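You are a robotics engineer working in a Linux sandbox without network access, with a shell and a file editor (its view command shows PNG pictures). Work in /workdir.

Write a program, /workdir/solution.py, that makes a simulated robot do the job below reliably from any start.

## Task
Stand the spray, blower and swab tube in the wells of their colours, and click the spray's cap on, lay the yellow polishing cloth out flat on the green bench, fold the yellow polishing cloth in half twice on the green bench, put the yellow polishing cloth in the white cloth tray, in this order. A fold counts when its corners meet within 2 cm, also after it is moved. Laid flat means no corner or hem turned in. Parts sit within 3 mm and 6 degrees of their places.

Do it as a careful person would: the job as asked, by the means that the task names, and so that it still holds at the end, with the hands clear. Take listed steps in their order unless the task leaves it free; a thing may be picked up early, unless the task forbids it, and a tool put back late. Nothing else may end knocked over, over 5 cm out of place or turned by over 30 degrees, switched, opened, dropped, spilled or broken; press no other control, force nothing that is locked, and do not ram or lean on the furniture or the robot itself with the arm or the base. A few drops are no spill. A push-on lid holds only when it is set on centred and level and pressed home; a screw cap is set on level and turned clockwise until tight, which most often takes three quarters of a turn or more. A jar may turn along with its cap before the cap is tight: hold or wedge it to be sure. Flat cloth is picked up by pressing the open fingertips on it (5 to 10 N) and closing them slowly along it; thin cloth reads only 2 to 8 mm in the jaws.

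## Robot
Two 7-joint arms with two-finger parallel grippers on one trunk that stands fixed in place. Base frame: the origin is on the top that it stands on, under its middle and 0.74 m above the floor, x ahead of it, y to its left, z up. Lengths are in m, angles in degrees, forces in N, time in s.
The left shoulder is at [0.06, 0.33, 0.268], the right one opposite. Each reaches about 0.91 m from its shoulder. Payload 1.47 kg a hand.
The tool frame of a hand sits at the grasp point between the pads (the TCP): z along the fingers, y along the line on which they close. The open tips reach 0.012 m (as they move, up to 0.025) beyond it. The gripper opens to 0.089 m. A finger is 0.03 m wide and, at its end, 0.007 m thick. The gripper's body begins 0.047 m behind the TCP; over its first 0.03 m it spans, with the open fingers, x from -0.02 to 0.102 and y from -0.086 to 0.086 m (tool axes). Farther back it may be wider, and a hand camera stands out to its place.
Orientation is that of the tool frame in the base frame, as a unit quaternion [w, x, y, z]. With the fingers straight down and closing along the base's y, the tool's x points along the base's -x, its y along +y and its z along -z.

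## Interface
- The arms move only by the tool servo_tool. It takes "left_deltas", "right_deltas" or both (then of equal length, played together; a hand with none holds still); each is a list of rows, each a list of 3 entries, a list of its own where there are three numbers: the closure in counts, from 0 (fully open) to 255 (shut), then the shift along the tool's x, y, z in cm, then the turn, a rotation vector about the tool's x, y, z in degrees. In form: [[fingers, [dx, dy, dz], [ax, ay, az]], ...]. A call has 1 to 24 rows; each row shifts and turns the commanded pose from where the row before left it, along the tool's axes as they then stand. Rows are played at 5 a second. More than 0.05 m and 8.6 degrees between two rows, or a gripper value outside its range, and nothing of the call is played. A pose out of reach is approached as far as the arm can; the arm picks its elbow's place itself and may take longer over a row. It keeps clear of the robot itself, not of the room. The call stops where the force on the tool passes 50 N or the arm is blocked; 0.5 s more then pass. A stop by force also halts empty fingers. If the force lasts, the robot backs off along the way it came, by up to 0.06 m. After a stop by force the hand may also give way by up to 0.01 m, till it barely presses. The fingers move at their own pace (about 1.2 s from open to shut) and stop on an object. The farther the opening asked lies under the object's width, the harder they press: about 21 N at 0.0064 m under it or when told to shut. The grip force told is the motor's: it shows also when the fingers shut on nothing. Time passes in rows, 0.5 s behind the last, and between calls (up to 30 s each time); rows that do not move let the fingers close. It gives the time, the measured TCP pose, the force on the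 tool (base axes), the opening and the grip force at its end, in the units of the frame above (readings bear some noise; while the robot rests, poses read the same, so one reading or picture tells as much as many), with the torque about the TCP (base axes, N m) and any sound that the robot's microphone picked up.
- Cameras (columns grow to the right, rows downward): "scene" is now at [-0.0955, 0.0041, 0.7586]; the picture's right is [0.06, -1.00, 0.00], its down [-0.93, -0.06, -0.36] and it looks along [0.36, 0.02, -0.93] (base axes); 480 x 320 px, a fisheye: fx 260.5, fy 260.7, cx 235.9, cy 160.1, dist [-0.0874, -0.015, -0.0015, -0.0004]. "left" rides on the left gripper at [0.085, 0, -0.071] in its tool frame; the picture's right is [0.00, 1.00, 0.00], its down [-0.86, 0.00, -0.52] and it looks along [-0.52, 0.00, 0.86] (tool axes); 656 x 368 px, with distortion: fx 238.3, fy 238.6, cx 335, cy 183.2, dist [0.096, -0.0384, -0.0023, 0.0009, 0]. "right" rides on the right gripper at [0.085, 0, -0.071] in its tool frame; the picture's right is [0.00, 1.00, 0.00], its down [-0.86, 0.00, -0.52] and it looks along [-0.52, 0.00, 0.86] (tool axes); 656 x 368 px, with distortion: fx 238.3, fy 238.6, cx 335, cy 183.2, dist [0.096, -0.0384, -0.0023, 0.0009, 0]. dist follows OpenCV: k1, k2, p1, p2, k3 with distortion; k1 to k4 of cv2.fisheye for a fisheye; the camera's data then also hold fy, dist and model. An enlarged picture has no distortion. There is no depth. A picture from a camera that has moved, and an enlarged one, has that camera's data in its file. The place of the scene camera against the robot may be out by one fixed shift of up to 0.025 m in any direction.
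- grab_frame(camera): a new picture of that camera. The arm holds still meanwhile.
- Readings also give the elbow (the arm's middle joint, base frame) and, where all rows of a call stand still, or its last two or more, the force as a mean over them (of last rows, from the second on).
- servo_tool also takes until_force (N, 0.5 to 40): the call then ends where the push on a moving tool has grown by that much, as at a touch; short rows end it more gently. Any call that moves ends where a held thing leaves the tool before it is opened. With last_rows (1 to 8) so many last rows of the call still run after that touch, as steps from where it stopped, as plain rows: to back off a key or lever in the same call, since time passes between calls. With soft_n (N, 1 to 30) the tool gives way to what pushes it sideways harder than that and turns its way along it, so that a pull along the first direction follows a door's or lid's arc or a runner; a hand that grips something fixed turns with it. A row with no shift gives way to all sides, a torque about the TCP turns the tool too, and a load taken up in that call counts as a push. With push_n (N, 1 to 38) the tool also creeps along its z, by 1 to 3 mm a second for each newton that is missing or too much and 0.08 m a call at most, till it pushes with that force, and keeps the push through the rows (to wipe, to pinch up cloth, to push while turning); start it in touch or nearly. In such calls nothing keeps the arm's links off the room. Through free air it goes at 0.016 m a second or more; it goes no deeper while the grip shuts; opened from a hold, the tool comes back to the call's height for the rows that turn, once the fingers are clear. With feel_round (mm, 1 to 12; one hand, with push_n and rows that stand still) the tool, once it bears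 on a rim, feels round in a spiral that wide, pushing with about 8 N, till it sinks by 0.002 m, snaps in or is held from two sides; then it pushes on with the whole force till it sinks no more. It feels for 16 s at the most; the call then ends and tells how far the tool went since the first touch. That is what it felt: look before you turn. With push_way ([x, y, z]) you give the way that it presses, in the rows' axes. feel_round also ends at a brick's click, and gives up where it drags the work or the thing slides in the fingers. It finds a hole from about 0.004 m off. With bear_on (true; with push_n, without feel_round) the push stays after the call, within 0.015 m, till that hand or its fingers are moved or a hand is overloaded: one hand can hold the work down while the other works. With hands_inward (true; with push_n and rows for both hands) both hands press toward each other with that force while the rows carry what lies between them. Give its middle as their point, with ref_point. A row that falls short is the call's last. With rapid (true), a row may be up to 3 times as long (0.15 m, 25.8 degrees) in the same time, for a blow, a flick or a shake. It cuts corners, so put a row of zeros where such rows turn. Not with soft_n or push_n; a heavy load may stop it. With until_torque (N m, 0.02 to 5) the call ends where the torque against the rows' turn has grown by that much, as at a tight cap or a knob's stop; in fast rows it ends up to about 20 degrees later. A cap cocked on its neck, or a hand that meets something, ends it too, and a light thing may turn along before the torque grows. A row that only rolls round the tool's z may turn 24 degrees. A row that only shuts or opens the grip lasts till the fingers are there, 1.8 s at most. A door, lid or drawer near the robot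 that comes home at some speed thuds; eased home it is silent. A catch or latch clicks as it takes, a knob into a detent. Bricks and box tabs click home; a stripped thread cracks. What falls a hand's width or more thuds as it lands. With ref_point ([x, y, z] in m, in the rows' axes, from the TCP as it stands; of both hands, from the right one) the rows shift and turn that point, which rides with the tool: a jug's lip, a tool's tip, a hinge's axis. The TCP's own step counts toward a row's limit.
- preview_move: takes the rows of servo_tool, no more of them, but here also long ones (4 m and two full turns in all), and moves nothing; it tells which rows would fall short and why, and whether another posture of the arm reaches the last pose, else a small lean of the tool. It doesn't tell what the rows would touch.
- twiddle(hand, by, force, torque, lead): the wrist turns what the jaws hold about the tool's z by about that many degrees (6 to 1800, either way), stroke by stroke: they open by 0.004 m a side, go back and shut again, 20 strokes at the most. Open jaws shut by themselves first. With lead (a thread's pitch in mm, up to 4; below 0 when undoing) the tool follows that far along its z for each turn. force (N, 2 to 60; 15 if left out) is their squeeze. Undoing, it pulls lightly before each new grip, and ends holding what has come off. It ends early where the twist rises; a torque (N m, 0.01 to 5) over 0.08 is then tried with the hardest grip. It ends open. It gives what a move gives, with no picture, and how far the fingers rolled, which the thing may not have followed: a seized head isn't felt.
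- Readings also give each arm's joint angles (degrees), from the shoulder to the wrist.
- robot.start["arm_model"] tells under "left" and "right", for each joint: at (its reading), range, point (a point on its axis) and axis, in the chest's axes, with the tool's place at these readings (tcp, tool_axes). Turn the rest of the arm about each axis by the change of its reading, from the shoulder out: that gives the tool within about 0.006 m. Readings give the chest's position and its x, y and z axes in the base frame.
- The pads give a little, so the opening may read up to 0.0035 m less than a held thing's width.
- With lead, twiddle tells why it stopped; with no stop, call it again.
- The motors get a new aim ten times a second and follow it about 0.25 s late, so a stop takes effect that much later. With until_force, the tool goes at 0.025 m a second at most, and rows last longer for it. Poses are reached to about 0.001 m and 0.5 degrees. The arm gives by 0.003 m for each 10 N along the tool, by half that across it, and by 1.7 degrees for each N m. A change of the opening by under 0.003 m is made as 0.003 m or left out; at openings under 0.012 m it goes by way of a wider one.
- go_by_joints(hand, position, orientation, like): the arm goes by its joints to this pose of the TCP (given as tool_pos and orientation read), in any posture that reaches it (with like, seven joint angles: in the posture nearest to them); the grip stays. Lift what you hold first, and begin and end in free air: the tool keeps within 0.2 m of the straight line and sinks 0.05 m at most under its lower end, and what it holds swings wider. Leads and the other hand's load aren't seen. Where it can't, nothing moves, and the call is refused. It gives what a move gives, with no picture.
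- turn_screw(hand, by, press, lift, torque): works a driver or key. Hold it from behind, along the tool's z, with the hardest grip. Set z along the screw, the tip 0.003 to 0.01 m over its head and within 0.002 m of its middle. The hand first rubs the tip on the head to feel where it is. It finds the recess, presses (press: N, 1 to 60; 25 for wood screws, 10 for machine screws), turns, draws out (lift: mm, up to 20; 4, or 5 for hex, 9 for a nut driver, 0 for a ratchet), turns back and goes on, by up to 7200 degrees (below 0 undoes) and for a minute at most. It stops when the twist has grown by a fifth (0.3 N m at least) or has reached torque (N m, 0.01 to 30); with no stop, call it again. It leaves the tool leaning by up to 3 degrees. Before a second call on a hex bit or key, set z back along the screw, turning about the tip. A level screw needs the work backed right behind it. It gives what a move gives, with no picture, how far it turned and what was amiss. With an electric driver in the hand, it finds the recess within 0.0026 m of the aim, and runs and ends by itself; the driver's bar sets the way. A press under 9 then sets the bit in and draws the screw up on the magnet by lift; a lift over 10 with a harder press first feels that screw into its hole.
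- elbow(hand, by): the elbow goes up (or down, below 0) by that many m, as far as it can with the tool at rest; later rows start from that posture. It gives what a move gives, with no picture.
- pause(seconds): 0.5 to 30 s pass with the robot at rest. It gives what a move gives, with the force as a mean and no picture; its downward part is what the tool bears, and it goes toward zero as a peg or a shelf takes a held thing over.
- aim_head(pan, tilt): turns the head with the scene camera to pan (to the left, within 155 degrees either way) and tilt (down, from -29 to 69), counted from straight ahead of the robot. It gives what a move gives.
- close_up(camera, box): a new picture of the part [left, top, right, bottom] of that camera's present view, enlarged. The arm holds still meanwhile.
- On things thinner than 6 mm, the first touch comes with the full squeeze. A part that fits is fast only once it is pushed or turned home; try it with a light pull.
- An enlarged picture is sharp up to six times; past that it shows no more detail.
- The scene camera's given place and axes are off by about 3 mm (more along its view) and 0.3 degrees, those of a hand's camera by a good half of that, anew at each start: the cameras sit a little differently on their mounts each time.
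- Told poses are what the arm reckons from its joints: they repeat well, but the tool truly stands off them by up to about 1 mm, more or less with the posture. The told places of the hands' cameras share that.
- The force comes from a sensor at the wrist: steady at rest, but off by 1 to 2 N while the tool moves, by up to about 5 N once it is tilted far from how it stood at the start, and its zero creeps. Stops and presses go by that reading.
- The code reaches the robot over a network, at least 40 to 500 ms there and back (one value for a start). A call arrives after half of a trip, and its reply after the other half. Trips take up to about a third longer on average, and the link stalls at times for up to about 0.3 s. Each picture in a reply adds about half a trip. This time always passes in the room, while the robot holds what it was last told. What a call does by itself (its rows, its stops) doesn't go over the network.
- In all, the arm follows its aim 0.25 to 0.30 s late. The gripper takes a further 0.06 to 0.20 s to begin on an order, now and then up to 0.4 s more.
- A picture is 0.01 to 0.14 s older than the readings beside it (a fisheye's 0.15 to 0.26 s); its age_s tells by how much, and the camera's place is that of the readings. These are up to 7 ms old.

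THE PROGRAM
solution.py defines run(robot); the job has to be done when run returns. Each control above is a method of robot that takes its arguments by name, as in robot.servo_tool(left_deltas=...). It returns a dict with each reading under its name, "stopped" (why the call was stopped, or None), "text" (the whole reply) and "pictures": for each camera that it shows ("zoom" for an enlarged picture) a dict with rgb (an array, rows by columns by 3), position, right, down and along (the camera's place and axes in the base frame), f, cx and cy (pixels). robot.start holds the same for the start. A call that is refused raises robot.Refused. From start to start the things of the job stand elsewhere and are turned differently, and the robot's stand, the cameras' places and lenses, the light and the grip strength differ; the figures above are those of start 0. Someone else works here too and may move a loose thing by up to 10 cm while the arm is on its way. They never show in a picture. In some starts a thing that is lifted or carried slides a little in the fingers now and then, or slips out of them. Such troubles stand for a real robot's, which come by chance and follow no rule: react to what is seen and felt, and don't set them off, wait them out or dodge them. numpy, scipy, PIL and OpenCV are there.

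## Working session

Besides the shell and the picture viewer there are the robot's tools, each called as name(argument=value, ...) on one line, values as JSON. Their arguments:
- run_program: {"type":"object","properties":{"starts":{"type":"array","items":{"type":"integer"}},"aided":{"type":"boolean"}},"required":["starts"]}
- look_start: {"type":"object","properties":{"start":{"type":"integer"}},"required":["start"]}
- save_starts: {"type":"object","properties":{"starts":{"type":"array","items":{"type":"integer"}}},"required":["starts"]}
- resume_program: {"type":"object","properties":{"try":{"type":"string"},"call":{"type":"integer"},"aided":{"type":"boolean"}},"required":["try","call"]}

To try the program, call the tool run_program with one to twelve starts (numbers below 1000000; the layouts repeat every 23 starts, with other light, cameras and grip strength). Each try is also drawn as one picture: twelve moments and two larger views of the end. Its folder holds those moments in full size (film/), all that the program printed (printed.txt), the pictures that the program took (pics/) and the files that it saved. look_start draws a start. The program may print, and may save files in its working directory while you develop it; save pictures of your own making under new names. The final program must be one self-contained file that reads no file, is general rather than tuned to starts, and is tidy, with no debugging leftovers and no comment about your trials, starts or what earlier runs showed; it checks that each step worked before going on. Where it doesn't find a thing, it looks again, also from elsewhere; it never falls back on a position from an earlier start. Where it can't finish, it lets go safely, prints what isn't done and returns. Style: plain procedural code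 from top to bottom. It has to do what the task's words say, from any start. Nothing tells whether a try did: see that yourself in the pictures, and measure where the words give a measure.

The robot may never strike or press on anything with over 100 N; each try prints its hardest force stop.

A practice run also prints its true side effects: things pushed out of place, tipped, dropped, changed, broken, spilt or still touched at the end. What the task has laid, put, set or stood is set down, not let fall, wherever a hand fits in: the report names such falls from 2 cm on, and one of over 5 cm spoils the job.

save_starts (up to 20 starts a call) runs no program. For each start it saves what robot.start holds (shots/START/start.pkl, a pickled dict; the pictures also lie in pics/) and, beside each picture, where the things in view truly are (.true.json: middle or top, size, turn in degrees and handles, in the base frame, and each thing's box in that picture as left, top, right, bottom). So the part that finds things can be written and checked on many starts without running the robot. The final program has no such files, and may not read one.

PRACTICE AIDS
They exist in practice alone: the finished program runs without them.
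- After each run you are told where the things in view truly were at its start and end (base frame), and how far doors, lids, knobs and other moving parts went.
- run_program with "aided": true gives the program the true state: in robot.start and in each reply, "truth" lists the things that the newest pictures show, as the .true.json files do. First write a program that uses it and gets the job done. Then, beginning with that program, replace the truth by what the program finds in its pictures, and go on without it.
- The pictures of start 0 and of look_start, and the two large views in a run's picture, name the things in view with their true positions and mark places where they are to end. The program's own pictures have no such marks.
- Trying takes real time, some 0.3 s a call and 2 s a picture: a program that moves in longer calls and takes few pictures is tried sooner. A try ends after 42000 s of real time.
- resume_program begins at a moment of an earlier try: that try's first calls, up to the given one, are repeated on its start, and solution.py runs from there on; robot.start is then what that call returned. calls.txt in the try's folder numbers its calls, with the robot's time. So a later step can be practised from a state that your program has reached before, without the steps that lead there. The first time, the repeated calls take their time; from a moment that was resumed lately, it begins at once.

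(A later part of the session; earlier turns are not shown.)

View /tmp/v.png

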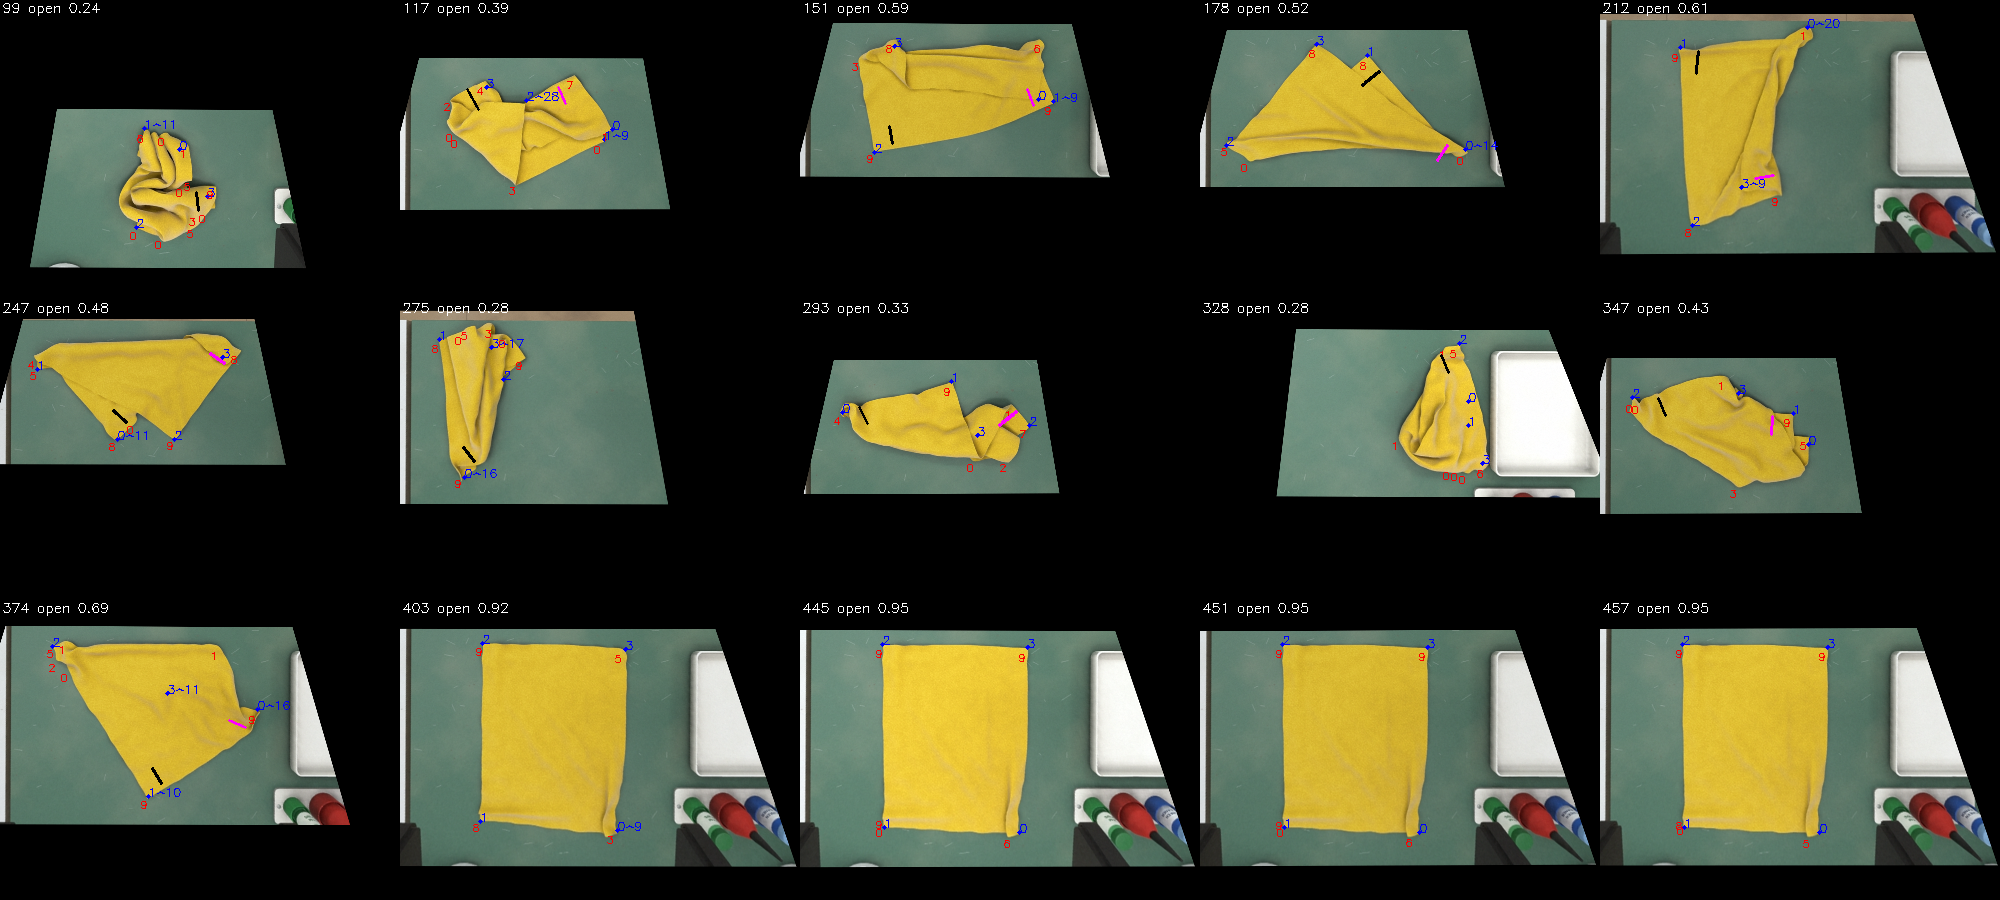

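```bash
cd /workdir && ls && wc -l src/*.py && cat src/a_core.py
```

```text
__pycache__
dev
out
pics
runs
shots
solution.py
src
start0
  264 src/a_core.py
  175 src/b_vision.py
  279 src/c_bench.py
  373 src/d_items.py
  498 src/e_cloth.py
  241 src/f_fold.py
   62 src/z_main.py
 1892 total
"""Racks a spray, a blower and a swab tube, caps the spray, then spreads, folds and stows a cloth.

Lengths are in m and angles in degrees. A pose is a pair (position, rotation matrix) in the base frame.
"""
import itertools

import cv2
import numpy as np
from scipy import ndimage, optimize
from scipy.spatial.transform import Rotation

HANDS = ("left", "right")
SIDE = {"left": 1, "right": -1}
UP = np.array([0.0, 0.0, 1.0])
OPEN = 0.0888
FINGER_REACH = 0.0245  # from the TCP to the tips of nearly shut fingers
WALL_X = -0.19
TRAVEL_Z = 0.23        # at this height a hand passes over everything on the bench

state = {}             # the robot, its last readings and what is known of the bench


class Trouble(Exception):
    """A step did not work."""


# ---------------------------------------------------------------- geometry

def vec(*values):
    return np.array(values, float)


def norm(v):
    return np.sqrt(np.square(v).sum(-1))


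def unit(v):
    return v / max((v @ v) ** 0.5, 1e-9)


def cross(a, b):
    return vec(a[1] * b[2] - a[2] * b[1], a[2] * b[0] - a[0] * b[2], a[0] * b[1] - a[1] * b[0])


def at_height(point, z):
    return vec(point[0], point[1], z)


def heading(yaw):
    return vec(np.cos(np.radians(yaw)), np.sin(np.radians(yaw)), 0)


def yaw_of(v):
    return np.degrees(np.arctan2(v[1], v[0]))


def wrap(angle):
    return (angle + 180) % 360 - 180


def turn(axis, angle):
    return cv2.Rodrigues(np.radians(angle) * np.asarray(axis, float))[0]


def angle_about(axis, a, b):
    return np.degrees(np.arctan2(cross(a, b) @ axis, a @ b))


def downward(yaw, tilt=0):
    """Fingers down, the camera on the side of yaw; tilt leans the fingers toward that side."""
    return turn(UP, yaw) @ np.diag([1.0, -1.0, -1.0]) @ turn([0, 1, 0], tilt)


def shifted(pose, shift):
    return pose[0] + shift, pose[1]


def between(a, b, share):
    spin = Rotation.from_matrix(a[1].T @ b[1]).as_rotvec()
    return a[0] + (b[0] - a[0]) * share, a[1] @ cv2.Rodrigues(spin * share)[0]


def turn_between(a, b):
    return np.degrees(np.arccos(np.clip((np.trace(a[1].T @ b[1]) - 1) / 2, -1, 1)))


# ---------------------------------------------------------------- reach and clearance

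def shoulder(hand):
    return vec(0.06, 0.33 * SIDE[hand], 0.268)


def posture(hand, pose):
    """Joint angles, elbow and wrist of an easy elbow-up posture for a pose, or None if there is none."""
    upper, fore = 0.2977, 0.3512
    along = pose[1][:, 2]
    knuckle = pose[0] - 0.247 * along - shoulder(hand)
    offset = unit(cross(along, cross(UP, knuckle)))
    for _ in range(12):
        wrist = knuckle - 0.076 * offset
        out, span = unit(at_height(wrist, 0)), min(max(norm(wrist), 0.1), 0.645)
        lean = np.arctan2(wrist @ out, wrist[2]) - np.arccos((upper**2 + span**2 - fore**2) / (2 * upper * span))
        elbow = upper * (out * np.sin(lean) + UP * np.cos(lean))
        slope = np.arctan2((wrist - elbow) @ out, (wrist - elbow)[2]) + np.radians(12.75)
        forearm = out * np.sin(slope) + UP * np.cos(slope)
        wanted = unit(forearm - (forearm @ along) * along)
        wanted *= np.sign(wanted @ cross(along, cross(UP, out)))
        miss, offset = norm(wanted - offset), unit(offset + 1.5 * wanted)
        if miss < 0.01:
            break
    hinge, mirror, j2 = cross(offset, along), -SIDE[hand], np.degrees(lean) - 10.16
    joints = vec(mirror * yaw_of(out), j2, 0, (np.degrees(slope) - j2) % 360,
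                 mirror * angle_about(forearm, cross(UP, out), hinge), angle_about(hinge, forearm, along),
                 mirror * angle_about(along, offset, pose[1][:, 0]))
    easy = (miss < 0.05 and span < 0.635 and abs(joints[0]) < 125 and joints[3] < 177 and abs(joints[4]) < 75
            and -85 < joints[5] < 165 and abs(joints[6]) < 166 and shoulder(hand)[0] + elbow[0] > WALL_X + 0.135)
    return (joints, shoulder(hand) + elbow, shoulder(hand) + wrist) if easy else None


def finger_reach(width):
    """From the TCP to the fingertips, which move in arcs."""
    return np.interp(width, (0, 0.022, 0.044, 0.067, OPEN), (FINGER_REACH, 0.0253, 0.0238, 0.0196, 0.0123))


def hand_spheres(pose, width):
    """Spheres (x, y, z, radius) that cover a hand with this opening."""
    tip = min(finger_reach(width), FINGER_REACH)
    spheres = [(0.091, 0, -0.083, 0.023), (0.055, 0, -0.11, 0.012), (-0.045, 0, -0.1, 0.025),
               (0, 0, -0.072, 0.026), (0, 0, -0.17, 0.042), (0, 0, -0.225, 0.048)]
    for s in (-1, 1):
        spheres += [(0, s * 0.027, -0.072, 0.026), (0, s * 0.017, -0.115, 0.037),
                    (0, s * (0.042 + 0.34 * width), -0.056, 0.016), (0, s * (width / 2 + 0.008), -0.025, 0.015)]
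        spheres += [(x, s * (width / 2 + 0.005), z, 0.007) for x in (-0.009, 0.009) for z in (tip - 0.006, 0)]
    spheres = np.array(spheres)
    return np.c_[pose[0] + spheres[:, :3] @ pose[1].T, spheres[:, 3]]


def link_spheres(start, end):
    """Spheres that cover a link of an arm."""
    return np.c_[np.linspace(start, end, 6), np.full(6, 0.055)]


def gap_to_posts(spheres, posts):
    """The least gap between spheres and upright cylinders (x, y, radius, top)."""
    posts = np.array(posts, float).reshape(-1, 4)
    aside = norm(spheres[:, None, :2] - posts[:, :2]) - posts[:, 2]
    above = spheres[:, None, 2] - posts[:, 3]
    gaps = np.hypot(np.maximum(aside, 0), np.maximum(above, 0)) - spheres[:, None, 3]
    return gaps.min(initial=1.0)


def robot_posts():
    return [(0, 0, 0.05, 1.0)] + [(*shoulder(hand)[:2], 0.065, 0.36) for hand in HANDS]


def other_arm(hand):
    """An upright cylinder round the other arm's shoulder, which the robot does not let a hand swing into."""
    return *(shoulder(hand)[:2] * [1, -1]), 0.125, 1.0


def backed_off(pose, distance):
    return shifted(pose, -distance * pose[1][:, 2])


def raised(pose, z):
    return at_height(pose[0], max(z, pose[0][2])), pose[1]


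def unfolded(hand, pose, radius=0.3):
    """A pose shifted outward till the wrist is this far from the shoulder, lest the elbow swing back to the wall."""
    wrist = at_height(backed_off(pose, 0.247)[0] - shoulder(hand), 0)
    return shifted(pose, max(radius - norm(wrist), 0) * unit(wrist))


def approach(hand, pose):
    """The poses from travel height down to a pose."""
    return [unfolded(hand, raised(backed_off(pose, 0.1), TRAVEL_Z)), shifted(backed_off(pose, 0.045), 0.03 * UP),
            backed_off(pose, 0.025), pose]


# ---------------------------------------------------------------- moving

def command(name, **arguments):
    robot = state["robot"]
    try:
        reply = getattr(robot, name)(**arguments)
    except robot.Refused as refusal:
        raise Trouble(f"{name} was refused: {refusal}")
    if "left_tool_pos" in reply:
        take_readings(reply)
    state["heard"] += str(reply.get("heard") or "")
    return reply


def take_readings(reply):
    state["readings"] = reply
    for hand in HANDS:
        w, x, y, z = reading(hand, "orientation")
        state["pose"][hand] = vec(*reading(hand, "tool_pos")), Rotation.from_quat([x, y, z, w]).as_matrix()


def reading(hand, name):
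    return state["readings"][f"{hand}_{name}"]


def pose_of(hand):
    return state["pose"][hand]


def play(paths, openings=None, **options):
    """Sends the hands through lists of poses and of openings, one row each. Returns why they stopped early, or None."""
    rows = {}
    for hand, path in paths.items():
        widths = [state["opening"][hand]] * len(path) if openings is None else openings
        state["opening"][hand] = widths[-1]
        rows[hand] = [[int(round(255 * (1 - width / OPEN))), (100 * a[1].T @ (b[0] - a[0])).tolist(),
                       Rotation.from_matrix(a[1].T @ b[1]).as_rotvec(degrees=True).round(6).tolist()]
                      for width, a, b in zip(widths, [pose_of(hand)] + path, path)]
    for first in range(0, len(path), 24):
        part = {f"{hand}_deltas": rows[hand][first:first + 24] for hand in rows}
        stopped = command("servo_tool", **part, **options)["stopped"]
        if stopped:
            return stopped
    return None


def glide(*waypoints, step=0.04, **options):
    """Moves straight through waypoints ({hand: pose}). Returns why it stopped early, or None."""
    last = {hand: pose_of(hand) for hand in waypoints[0]}
    paths = {hand: [] for hand in last}
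    for goal in waypoints:
        count = 1 + int(max(max(norm(goal[hand][0] - last[hand][0]) / step,
                                turn_between(last[hand], goal[hand]) / 8) for hand in goal))
        for hand in goal:
            paths[hand] += [between(last[hand], goal[hand], (k + 1) / count) for k in range(count)]
        last = goal
    return play(paths, **options)


def move(*waypoints, step=0.04):
    """Moves straight through waypoints and makes sure that the hands arrived."""
    stopped = glide(*waypoints, step=step)
    if stopped or any(norm(pose_of(hand)[0] - pose[0]) > 0.012 for hand, pose in waypoints[-1].items()):
        raise Trouble(f"a move fell short ({stopped or 'out of reach'})")


def set_opening(hands, width):
    play({hand: [pose_of(hand)] for hand in hands}, [width])


def swing(hand, pose):
    """Takes an empty hand by its joints through free air, into an easy posture; a wide swing takes two steps."""
    easy = posture(hand, pose)
    if easy is None:
        raise Trouble("a pose is out of easy reach")
    start, end = (yaw_of(point - shoulder(hand)) for point in (pose_of(hand)[0], pose[0]))
    if abs(end - start) > 95:
        bearing = (start + end) / 2
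        swing(hand, (shoulder(hand) + 0.4 * heading(bearing), downward(bearing)))
    x, y, z, w = Rotation.from_matrix(pose[1]).as_quat().tolist()
    stopped = command("go_by_joints", hand=hand, position=pose[0].tolist(), orientation=[w, x, y, z],
                      like=easy[0].tolist())["stopped"]
    if stopped:
        raise Trouble(f"a move fell short ({stopped})")
```

```bash
cd /workdir && cat src/b_vision.py src/c_bench.py
```

```text
# ---------------------------------------------------------------- seeing

def project(picture, points):
    """Pixel places of points in the base frame."""
    seen = (np.asarray(points) - picture["position"]) @ picture["axes"].T
    depth = np.maximum(seen[..., 2], 1e-3)
    x, y = seen[..., 0] / depth, seen[..., 1] / depth
    k1, k2, p1, p2, k3 = picture["dist"]
    r2 = np.minimum(x * x + y * y, 3)
    scale = 1 + r2 * (k1 + r2 * (k2 + r2 * k3))
    x, y = x * scale + 2 * p1 * x * y + p2 * (r2 + 2 * x * x), y * scale + 2 * p2 * x * y + p1 * (r2 + 2 * y * y)
    return np.stack([picture["cx"] + picture["f"] * x, picture["cy"] + picture["fy"] * y], -1)


def point_under(picture, pixel, z):
    """The point at height z that a pixel shows."""
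    lens = vec([picture["f"], 0, picture["cx"]], [0, picture["fy"], picture["cy"]], [0, 0, 1])
    ray = np.append(cv2.undistortPoints(vec([pixel]), lens, vec(*picture["dist"])).ravel(), 1) @ picture["axes"]
    return picture["position"] + ray * (z - picture["position"][2]) / min(ray[2], -1e-3)


def ramp(values, low, high):
    return np.clip((values - low) / (high - low), 0, 1)


def develop(hand, shot):
    """Adds the corrected camera place and a map of each colour, judged against the bench's green.

    The camera's place is steadier than the tool's readings, so the hand's pose is taken from it."""
    picture = {"fy": shot["f"], "dist": np.zeros(5), **shot, "blurred": {},
               "axes": np.array([shot["right"], shot["down"], shot["along"]])}
    position, axes = pose_of(hand)
    mount = state["mount"].setdefault(hand, dict(
        picture, position=(shot["position"] - position) @ axes, axes=picture["axes"] @ axes, shift=np.zeros(3)))
    axes = Rotation.from_matrix(picture["axes"].T @ mount["axes"]).as_matrix()
    state["pose"][hand] = shot["position"] - axes @ mount["position"], axes
    picture["position"] = shot["position"] + axes @ mount["shift"]
    picture["smooth"] = cv2.GaussianBlur(np.float32(shot["rgb"]), (0, 0), 0.8)
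    r, g, b = cv2.split(picture["smooth"] + 4)
    warm, cold = np.log(r / g), np.log(b / g)
    greenish = (warm > -0.7) & (warm < -0.12) & (cold > -0.35) & (cold < 0.1) & (cold > warm)
    if greenish.mean() > 0.12 or hand not in state["bench_colour"]:
        state["bench_colour"][hand] = [np.median(channel[greenish]) for channel in (warm, cold, g)]
    bench_warm, bench_cold, bench_light = state["bench_colour"][hand]
    warm, cold, light = warm - bench_warm, cold - bench_cold, g / bench_light
    blue = cold - 0.5 * warm
    picture["light"] = light
    picture["colour"] = {
        "red": ramp(warm + np.minimum(cold, 0), 0.4, 0.9),
        "green": ramp(np.minimum(-warm, -cold), 0.04, 0.24),
        "blue": ramp(blue, 0.08, 0.28),
        "navy": ramp(blue, 0.2, 0.5),
        "pale": ramp(blue, 0.15, 0.28) * ramp(-blue, -0.55, -0.42) * ramp(light, 0.7, 0.9),
        "yellow": ramp(np.minimum(-cold, 2 * warm), 0.15, 0.75),
        "white": ramp(warm, 0.04, 0.16) * ramp(-np.abs(blue), -0.3, -0.2) * ramp(light, 0.8, 1.1),
        "bench": ramp(-np.maximum(np.abs(warm), 2 * np.abs(cold)), -0.22, -0.14) * ramp(light, 0.3, 0.5),
        "dark": ramp(-light, -0.85, -0.4)}
    return picture


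def photograph(hand):
    return develop(hand, command("grab_frame", camera=hand)["pictures"][hand])


def close_up(hand, points, margin=12):
    """An enlarged picture of these points, taken by a hand's camera."""
    position, axes = pose_of(hand)
    mount = state["mount"][hand]
    pixels = project(dict(mount, position=position + axes @ mount["position"], axes=mount["axes"] @ axes.T),
                     np.reshape(points, (-1, 3)))
    size = vec(*mount["rgb"].shape[1::-1])
    half = size / 2 * np.clip(((np.ptp(pixels, axis=0) + 2 * margin) / size).max(), 0.25, 1)
    middle = np.clip((pixels.min(0) + pixels.max(0)) / 2, half, size - half)
    box = [int(edge) for edge in (*(middle - half), *(middle + half))]
    return develop(hand, command("close_up", camera=hand, box=box)["pictures"]["zoom"])


def sample(image, pixels):
    pixels = np.float32(pixels)
    return cv2.remap(image, pixels.reshape(-1, pixels.shape[-2], 2), None, cv2.INTER_LINEAR)


def in_view(picture, points):
    pixels = project(picture, points)
    return np.all((pixels > 2) & (pixels < vec(*picture["rgb"].shape[1::-1]) - 4), -1)


def bench_grid(cell):
    """The points of a map of the bench's top; rows run along x, columns along y."""
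    x, y = np.mgrid[WALL_X:0.8:cell, -0.7:0.7:cell]
    return np.stack([x, y, 0 * x], -1)


def outline(picture, points, count=96):
    """Spots along the outline of a convex body in a picture, their outward normals, and its length."""
    hull = cv2.convexHull(np.float32(project(picture, points)))[:, 0]
    edges = np.roll(hull, -1, 0) - hull
    ends = np.cumsum(norm(edges) + 1e-6)
    marks = (np.arange(count) + 0.5) / count * ends[-1]
    index = np.searchsorted(ends, marks)
    ways = edges[index] / (norm(edges[index])[:, None] + 1e-6)
    return hull[index] + edges[index] - ways * (ends[index] - marks)[:, None], ways[:, ::-1] * [1, -1], ends[-1]


def contrast(picture, parts, gap, crisp=False):
    """How much of the outlines of coloured parts (colour, points) lies on that colour's border: 0 to 1.

    With crisp, a spot counts most where it lies on the very middle of the picture's edge."""
    total = length = 0
    for colour, points in parts:
        if (colour, gap) not in picture["blurred"]:
            picture["blurred"][colour, gap] = cv2.GaussianBlur(picture["colour"][colour], (0, 0), gap / 2)
        spots, outward, size = outline(picture, points)
        inside, outside = sample(picture["blurred"][colour, gap], [spots - gap * outward, spots + gap * outward])
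        worth = inside - outside
        if crisp:
            a, b, c, d = sample(picture["smooth"], [spots + k * outward for k in (-3.5, -0.8, 0.8, 3.5)])
            worth = np.maximum(worth, 0) * norm(b - c) / (norm(a - d) + 12)
        total, length = total + worth.mean() * size, length + size
    return total / length


def fit(picture, model, guess, reach):
    """Adjusts the parameters of model(parameters), starting about reach around a guess.

    Returns the score and the parameters."""
    best, reach = np.array(guess, float), np.array(reach)
    pixels = reach[0] * picture["f"] / norm(model(best)[0][1].mean(0) - picture["position"])
    for gap, crisp in ((np.clip(round(pixels), 2, 16), False), (np.clip(round(pixels / 3), 2, 5), False), (3, True)):
        steps = reach * (0.7 if crisp else gap) / pixels
        best = best + steps * optimize.minimize(
            lambda v: -contrast(picture, model(best + v * steps), gap, crisp), np.zeros(len(best)),
            method="Nelder-Mead", options=dict(initial_simplex=np.eye(len(best) + 1, len(best), -1),
                                               xatol=0.06, fatol=1, maxfev=150)).x
    return contrast(picture, model(best), 2), best


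def best_of(fits):
    return max(fits, key=lambda found: found[0], default=(0, (np.zeros(3), UP)))


def blobs(picture, colour, least=12):
    """The middles of the largest patches of a colour."""
    patches = cv2.morphologyEx(np.uint8(picture["colour"][colour] > 0.5), cv2.MORPH_OPEN, np.ones((3, 3)))
    _, _, stats, middles = cv2.connectedComponentsWithStats(patches)
    areas = stats[1:, cv2.CC_STAT_AREA]
    return [middles[1 + k] for k in np.argsort(-areas)[:6] if areas[k] >= least]


def blank(picture, parts):
    """A copy of a picture without the colours of these parts."""
    colours = dict(picture["colour"])
    for colour, points in parts:
        cover = np.ones_like(colours[colour])
        cv2.fillConvexPoly(cover, cv2.convexHull(np.int32(np.clip(project(picture, points), -5000, 5000))), 0)
        for name in ("blue", "navy", "pale") if colour in ("blue", "navy") else (colour,):
            colours[name] = colours[name] * cv2.erode(cover, np.ones((5, 5)))
    return dict(picture, colour=colours, blurred={})


def fingertips(pose):
    corners = [itertools.product((-0.0138, 0.0162), (s * 0.0444, s * 0.0514), (-0.007, 0.0103)) for s in (-1, 1)]
    return [("dark", pose[0] + vec(*box) @ pose[1].T) for box in corners]


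def calibrate_camera(hand):
    """Finds how a hand's camera truly sits, from where it sees the open fingertips."""
    photograph(hand)
    picture = close_up(hand, [points for _, points in fingertips(pose_of(hand))])
    pose = pose_of(hand)
    score, shift = fit(picture, lambda v: fingertips(shifted(pose, -pose[1] @ v)), np.zeros(3), [0.002] * 3)
    if score > 0.25 and norm(shift) < 0.008:
        state["mount"][hand]["shift"] += shift


# ---------------------------------------------------------------- the things on the bench

# Each thing is round: its coloured bands and its bulk are lists of (height, radius). The middle of the pads
# takes it at "grip" (height, thickness) where it stands, else at "waist". A thing's place is a pair (foot, axis).
THINGS = {
    "spray": dict(colour="pale", radius=0.017, height=0.11, grip=(0.068, 0.0335), waist=(0.062, 0.0335), bands=[
        ("blue", [(0, 0.0168), (0.0145, 0.0168)]), ("blue", [(0.0563, 0.0173), (0.079, 0.0168), (0.086, 0.008)])],
        bulk=[(0.086, 0.017), (0.116, 0.0135)], mark=("navy", 0.064)),
    "blower": dict(colour="red", radius=0.023, height=0.125, grip=(0.081, 0.014), waist=(0.03, 0.046), bands=[
        ("red", [(0, 0.023), (0.0432, 0.023), (0.075, 0.007)]), ("dark", [(0.077, 0.0073), (0.124, 0.002)])],
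        bulk=[(0.055, 0.023), (0.075, 0.016), (0.125, 0.007)], mark=("red", 0.01)),
    "swab tube": dict(colour="green", radius=0.0145, height=0.09, grip=(0.07, 0.029), waist=(0.055, 0.028), bands=[
        ("green", [(0, 0.0138), (0.0325, 0.0138)]), ("green", [(0.07, 0.0138), (0.08, 0.0145), (0.09, 0.0145)])],
        bulk=[(0.09, 0.015)], mark=("green", 0.026)),
    "cap": dict(colour="navy", radius=0.0135, height=0.03, grip=(0.024, 0.0266), waist=(0.024, 0.0266), bands=[
        ("navy", [(0, 0.0133), (0.0285, 0.0133)])],
        bulk=[(0.03, 0.0135)], mark=("navy", 0.015))}
WELL_OF = {"spray": "blue", "blower": "red", "swab tube": "green"}
WELL_RADIUS = {"green": 0.0187, "red": 0.0278, "blue": 0.0217}
WELL_FLOOR, WELL_RIM = 0.005, 0.0335
TRAY_HALF, TRAY_FLOOR, TRAY_RIM = vec(0.12, 0.10, 0), 0.004, 0.025
CIRCLE = np.array([heading(angle)[:2] for angle in range(0, 360, 12)])


def round_parts(bands, foot, axis=UP):
    a = unit(cross(axis, [0.3, 0.5, 0.01]))
    ring = CIRCLE @ [a, cross(axis, a)]
    return [(colour, np.vstack([foot + height * axis + radius * ring for height, radius in profile]))
            for colour, profile in bands]


def thing_parts(name, foot, axis=UP):
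    return round_parts(THINGS[name]["bands"], foot, axis)


def thing_points(name, place):
    return np.vstack([points for _, points in thing_parts(name, *place)])


def thing_spheres(name, place):
    """Spheres (x, y, z, radius) along a thing's axis that make up its bulk."""
    thing = THINGS[name]
    heights = np.arange(0.008, thing["height"], 0.012)
    radii = [next(radius for top, radius in thing["bulk"] if top >= height) for height in heights]
    return [(*(place[0] + max(height, 0.7 * radius) * place[1]), radius) for height, radius in zip(heights, radii)]


def well_parts(colour, middle):
    radius = WELL_RADIUS[colour]
    return round_parts([(colour, [(WELL_FLOOR, radius), (WELL_RIM, radius)])], at_height(middle, 0))


def tray_parts(x, y, yaw):
    corners = vec(*itertools.product((-1, 1), (-1, 1), (0,))) * TRAY_HALF @ turn(UP, yaw).T + [x, y, 0]
    return [("white", np.vstack([corners + 0.002 * UP, corners + TRAY_RIM * UP]))]


def in_work_area(point):
    return WALL_X < point[0] < 0.75 and abs(point[1]) < 0.6


def find_wells(picture):
    """The middles of the rack's wells by colour, or None: three rings in a close row."""
    rings = {colour: [] for colour in WELL_RADIUS}
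    for colour, found in rings.items():
        for pixel in blobs(picture, colour):
            guess = point_under(picture, pixel, 0.02)
            if in_work_area(guess):
                found.append(fit(picture, lambda v: well_parts(colour, v), guess[:2], [0.008] * 2))
    for trio in sorted(itertools.product(*rings.values()), key=lambda trio: -sum(score for score, _ in trio)):
        gaps = sorted(norm(a[1] - b[1]) for a, b in itertools.combinations(trio, 2))
        if min(score for score, _ in trio) > 0.5 and gaps[1] < 0.075 and gaps[0] + gaps[1] - gaps[2] < 0.003:
            return {colour: at_height(middle, WELL_FLOOR) for colour, (_, middle) in zip(rings, trio)}
    return None


def find_tray(picture):
    """The tray's (x, y, yaw), or None."""
    fits = [fit(picture, lambda v: tray_parts(*v), [*guess[:2], yaw], [0.02, 0.02, 8])
            for guess in (point_under(picture, pixel, 0.015) for pixel in blobs(picture, "white", 3000))
            if in_work_area(guess) for yaw in (0, 45, 90, 135)]
    score, place = best_of(fits)
    return place if score > 0.55 and in_view(picture, tray_parts(*place)[0][1]).all() else None


def without_others(picture, name):
    """A picture without the wells and the other things whose colour could be taken for this one's."""
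    parts = [part for colour, middle in state["wells"].items() for part in well_parts(colour, middle)]
    if name == "cap" and "spray" in state["things"]:
        parts += thing_parts("spray", *state["things"]["spray"])
    return blank(picture, parts)


def floor_at(point):
    """The height of what a loose thing rests on there."""
    x, y, yaw = state["tray"]
    if any(norm((point - middle)[:2]) < 0.03 for middle in state["wells"].values()):
        return WELL_FLOOR
    inside = np.all(np.abs((point - [x, y, 0]) @ turn(UP, yaw))[:2] < TRAY_HALF[:2])
    return TRAY_FLOOR if inside else 0.0


def fit_standing(picture, name, guess, reach=0.008):
    z = floor_at(guess)
    score, found = fit(picture, lambda v: thing_parts(name, at_height(v, z)), guess[:2], [reach] * 2)
    return score, (at_height(found, z), UP)


def fit_lying(picture, name, middle, yaw, reach=0.008):
    thing = THINGS[name]

    def place(v):
        centre = at_height(v, floor_at(middle) + thing["radius"])
        return centre - heading(v[2]) * thing["height"] / 2, heading(v[2])
    score, found = fit(picture, lambda v: thing_parts(name, *place(v)), [*middle[:2], yaw], [reach, reach, 15])
    (foot, axis), (colour, height) = place(found), thing["mark"]
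    mark = foot + height * axis + thing["radius"] * unit(cross(cross(axis, picture["position"] - foot), axis))
    return score * (0.7 + 0.3 * sample(picture["colour"][colour], project(picture, [[mark]]))[0, 0]), (foot, axis)


def fit_near(picture, name, place, reach):
    """The score and the place of a thing that stands or lies about as it does in a given place."""
    middle = place[0] + place[1] * THINGS[name]["height"] / 2
    if abs(place[1][2]) > 0.5:
        return fit_standing(picture, name, middle, reach)
    return fit_lying(picture, name, middle, yaw_of(place[1]), reach)


def find_thing(picture, name):
    """The score and the place of a loose thing's best match in a picture, standing or lying."""
    thing = THINGS[name]
    spots = [(pixel, (profile[0][0] + profile[-1][0]) / 2)
             for pixel in blobs(picture, thing["colour"]) for _, profile in thing["bands"]]
    guesses = [point_under(picture, pixel, height) for pixel, height in spots]
    best = best_of(fit_standing(picture, name, guess) for guess in guesses if in_work_area(guess))
    if best[0] < (0.8 if name == "cap" else 0.6):
        guesses = [(point_under(picture, pixel, thing["radius"]) + heading(yaw) * (thing["height"] / 2 - height), yaw)
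                   for pixel, height in spots for yaw in range(0, 360, 20)]
        guesses = [(middle, yaw) for middle, yaw in guesses if in_work_area(middle)]
        guesses.sort(key=lambda guess: -contrast(picture, thing_parts(
            name, guess[0] - heading(guess[1]) * thing["height"] / 2, heading(guess[1])), 4))
        fits = [fit_lying(picture, name, *guess) for guess in guesses[:4]]
        foot, axis = best_of(fits)[1]
        fits += [fit_lying(picture, name, foot + share * thing["height"] * axis, yaw_of(-axis)) for share in (0.3, 0.5)]
        best = best_of([best] + [(score - 0.08, place) for score, place in fits])
    return best


def end_for_end(name, place):
    return place[0] + THINGS[name]["height"] * place[1], -place[1]


def as_known(name, place):
    """The cap looks the same either way round from afar, so it keeps the way that is known of it."""
    known = state["things"].get(name, place)
    return end_for_end(name, place) if name == "cap" and place[1] @ known[1] < 0 else place


def as_seen(picture, place):
    """The cap's place, the right way round by what an enlarged picture shows of its nearer end: its foot is hollow."""
    foot, axis = place
    sight = unit(picture["position"] - foot)
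    end = foot + (sight @ axis > 0) * THINGS["cap"]["height"] * axis
    across = end + np.linspace(-0.012, 0.012, 13)[:, None] * unit(cross(axis, sight))
    light = sample(picture["light"], project(picture, [across]))[0]
    hollow = light[3:-3].mean() < 0.68 * min(light[0], light[-1])
    return end_for_end("cap", place) if abs(sight @ axis) > 0.25 and hollow == (sight @ axis > 0) else place


def spot_things(picture):
    """Notes the place of each loose thing that a picture shows, and returns their names.

    From some sides a lying thing looks much like a standing or a turned one, so it is then still taken to lie so."""
    seen = []
    for name in THINGS:
        if name not in state["done"]:
            known, cleared = state["things"].get(name), without_others(picture, name)
            score, place = find_thing(cleared, name)
            if known and abs(known[1][2]) < 0.5:
                still = fit_near(cleared, name, known, 0.005)
                score, place = still if still[0] > score - 0.15 else (score, place)
            if score > (0.6 if known and not in_view(picture, thing_points(name, known)).all() else 0.3):
                state["things"][name] = as_known(name, place)
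                seen.append(name)
    return seen


def lookouts():
    return [("right", (vec(0.40, -0.27, 0.33), downward(90, 20))), ("right", (vec(0.38, -0.20, 0.26), downward(0, -10))),
            ("right", (vec(0.52, -0.36, 0.28), downward(-5, 5))), ("right", (vec(0.29, -0.14, 0.26), downward(50, -12))),
            ("right", (vec(0.30, -0.52, 0.26), downward(-50, -15))), ("right", (vec(0.45, -0.02, 0.33), downward(20, 15))),
            ("left", (vec(0.42, 0.20, 0.36), downward(0, 15))), ("left", (vec(0.29, 0.14, 0.26), downward(-50, -12)))]


def parking(hand):
    return vec(0.36, 0.52 * SIDE[hand], 0.27), downward(30 * SIDE[hand], -5)


def raise_elbows(hands):
    """Brings up elbows that have drifted aside, lest they swing back to the wall."""
    for hand in hands:
        if abs(reading(hand, "joint angles")[2]) > 12:
            command("elbow", hand=hand, by=0.1)


def rise(hand):
    """Takes a hand up to travel height."""
    pose = pose_of(hand)
    if pose[0][2] < TRAVEL_Z - 0.01:
        raise_elbows([hand])
        glide(*({hand: step} for step in approach(hand, pose)[2::-1]))


def send_alone(hand, pose):
    """Takes an empty hand to a pose in free air, with the other hand out of its way."""
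    other = HANDS[hand == "left"]
    if pose_of(other)[0][1] * SIDE[other] < 0.4:
        rise(other)
        swing(other, parking(other))
    rise(hand)
    swing(hand, pose)


def look_from(hand, pose):
    """Takes a picture from a pose, and notes where it shows the bench's top."""
    state["opening"][hand] = OPEN
    send_alone(hand, pose)
    if reading(hand, "width") < OPEN - 0.003:
        set_opening([hand], OPEN)
    if hand not in state["mount"]:
        calibrate_camera(hand)
    picture = photograph(hand)
    state["bench"] = state["bench"] | (sample(picture["colour"]["bench"], project(picture, bench_grid(0.005))) > 0.5)
    return picture


def survey_bench():
    """Looks from one place after another until the rack, the tray and the loose things are found."""
    pictures = []
    for lookout in lookouts():
        pictures.append(look_from(*lookout))
        state["wells"] = state["wells"] or find_wells(pictures[-1])
        if state["tray"] is None:
            state["tray"] = find_tray(pictures[-1])
        while pictures and state["wells"] and state["tray"] is not None:
            spot_things(pictures.pop(0))
        if len(state["things"]) == len(THINGS):
            break
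    if pictures:
        raise Trouble("the rack or the tray was not found")
    bearing = yaw_of(state["wells"]["red"] - shoulder("right"))
    over = at_height(state["wells"]["red"], TRAVEL_Z) + 0.1 * heading(bearing), downward(bearing, -15)
    picture = look_from("right", unfolded("right", over))
    rings = [points for colour, middle in state["wells"].items() for _, points in well_parts(colour, middle)]
    state["wells"] = find_wells(close_up("right", rings, 20)) or find_wells(picture) or state["wells"]


def search_for(name):
    for lookout in lookouts():
        if name in spot_things(look_from(*lookout)):
            return
    raise Trouble(f"the {name} was not found")


def bench_posts(but=None):
    """Upright cylinders (x, y, radius, top) that cover what stands on the bench."""
    posts = robot_posts() + [(*middle[:2], WELL_RADIUS[colour], WELL_RIM) for colour, middle in state["wells"].items()]
    x, y, yaw = state["tray"]
    rim = [TRAY_HALF * [a, b, 0] for a in np.linspace(-1, 1, 21) for b in np.linspace(-1, 1, 17)
           if 1 in (abs(a), abs(b))]
    posts += [(*(turn(UP, yaw) @ point + [x, y, 0])[:2], 0.003, TRAY_RIM) for point in rim]
    for name, (foot, axis) in state["things"].items():
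        if name != but and axis[2] > 0.5:
            posts += [(*foot[:2], radius, foot[2] + top) for top, radius in THINGS[name]["bulk"]]
        elif name != but:
            posts += [(x, y, radius, z + radius) for x, y, z, radius in thing_spheres(name, (foot, axis))]
    return np.array(posts)
```

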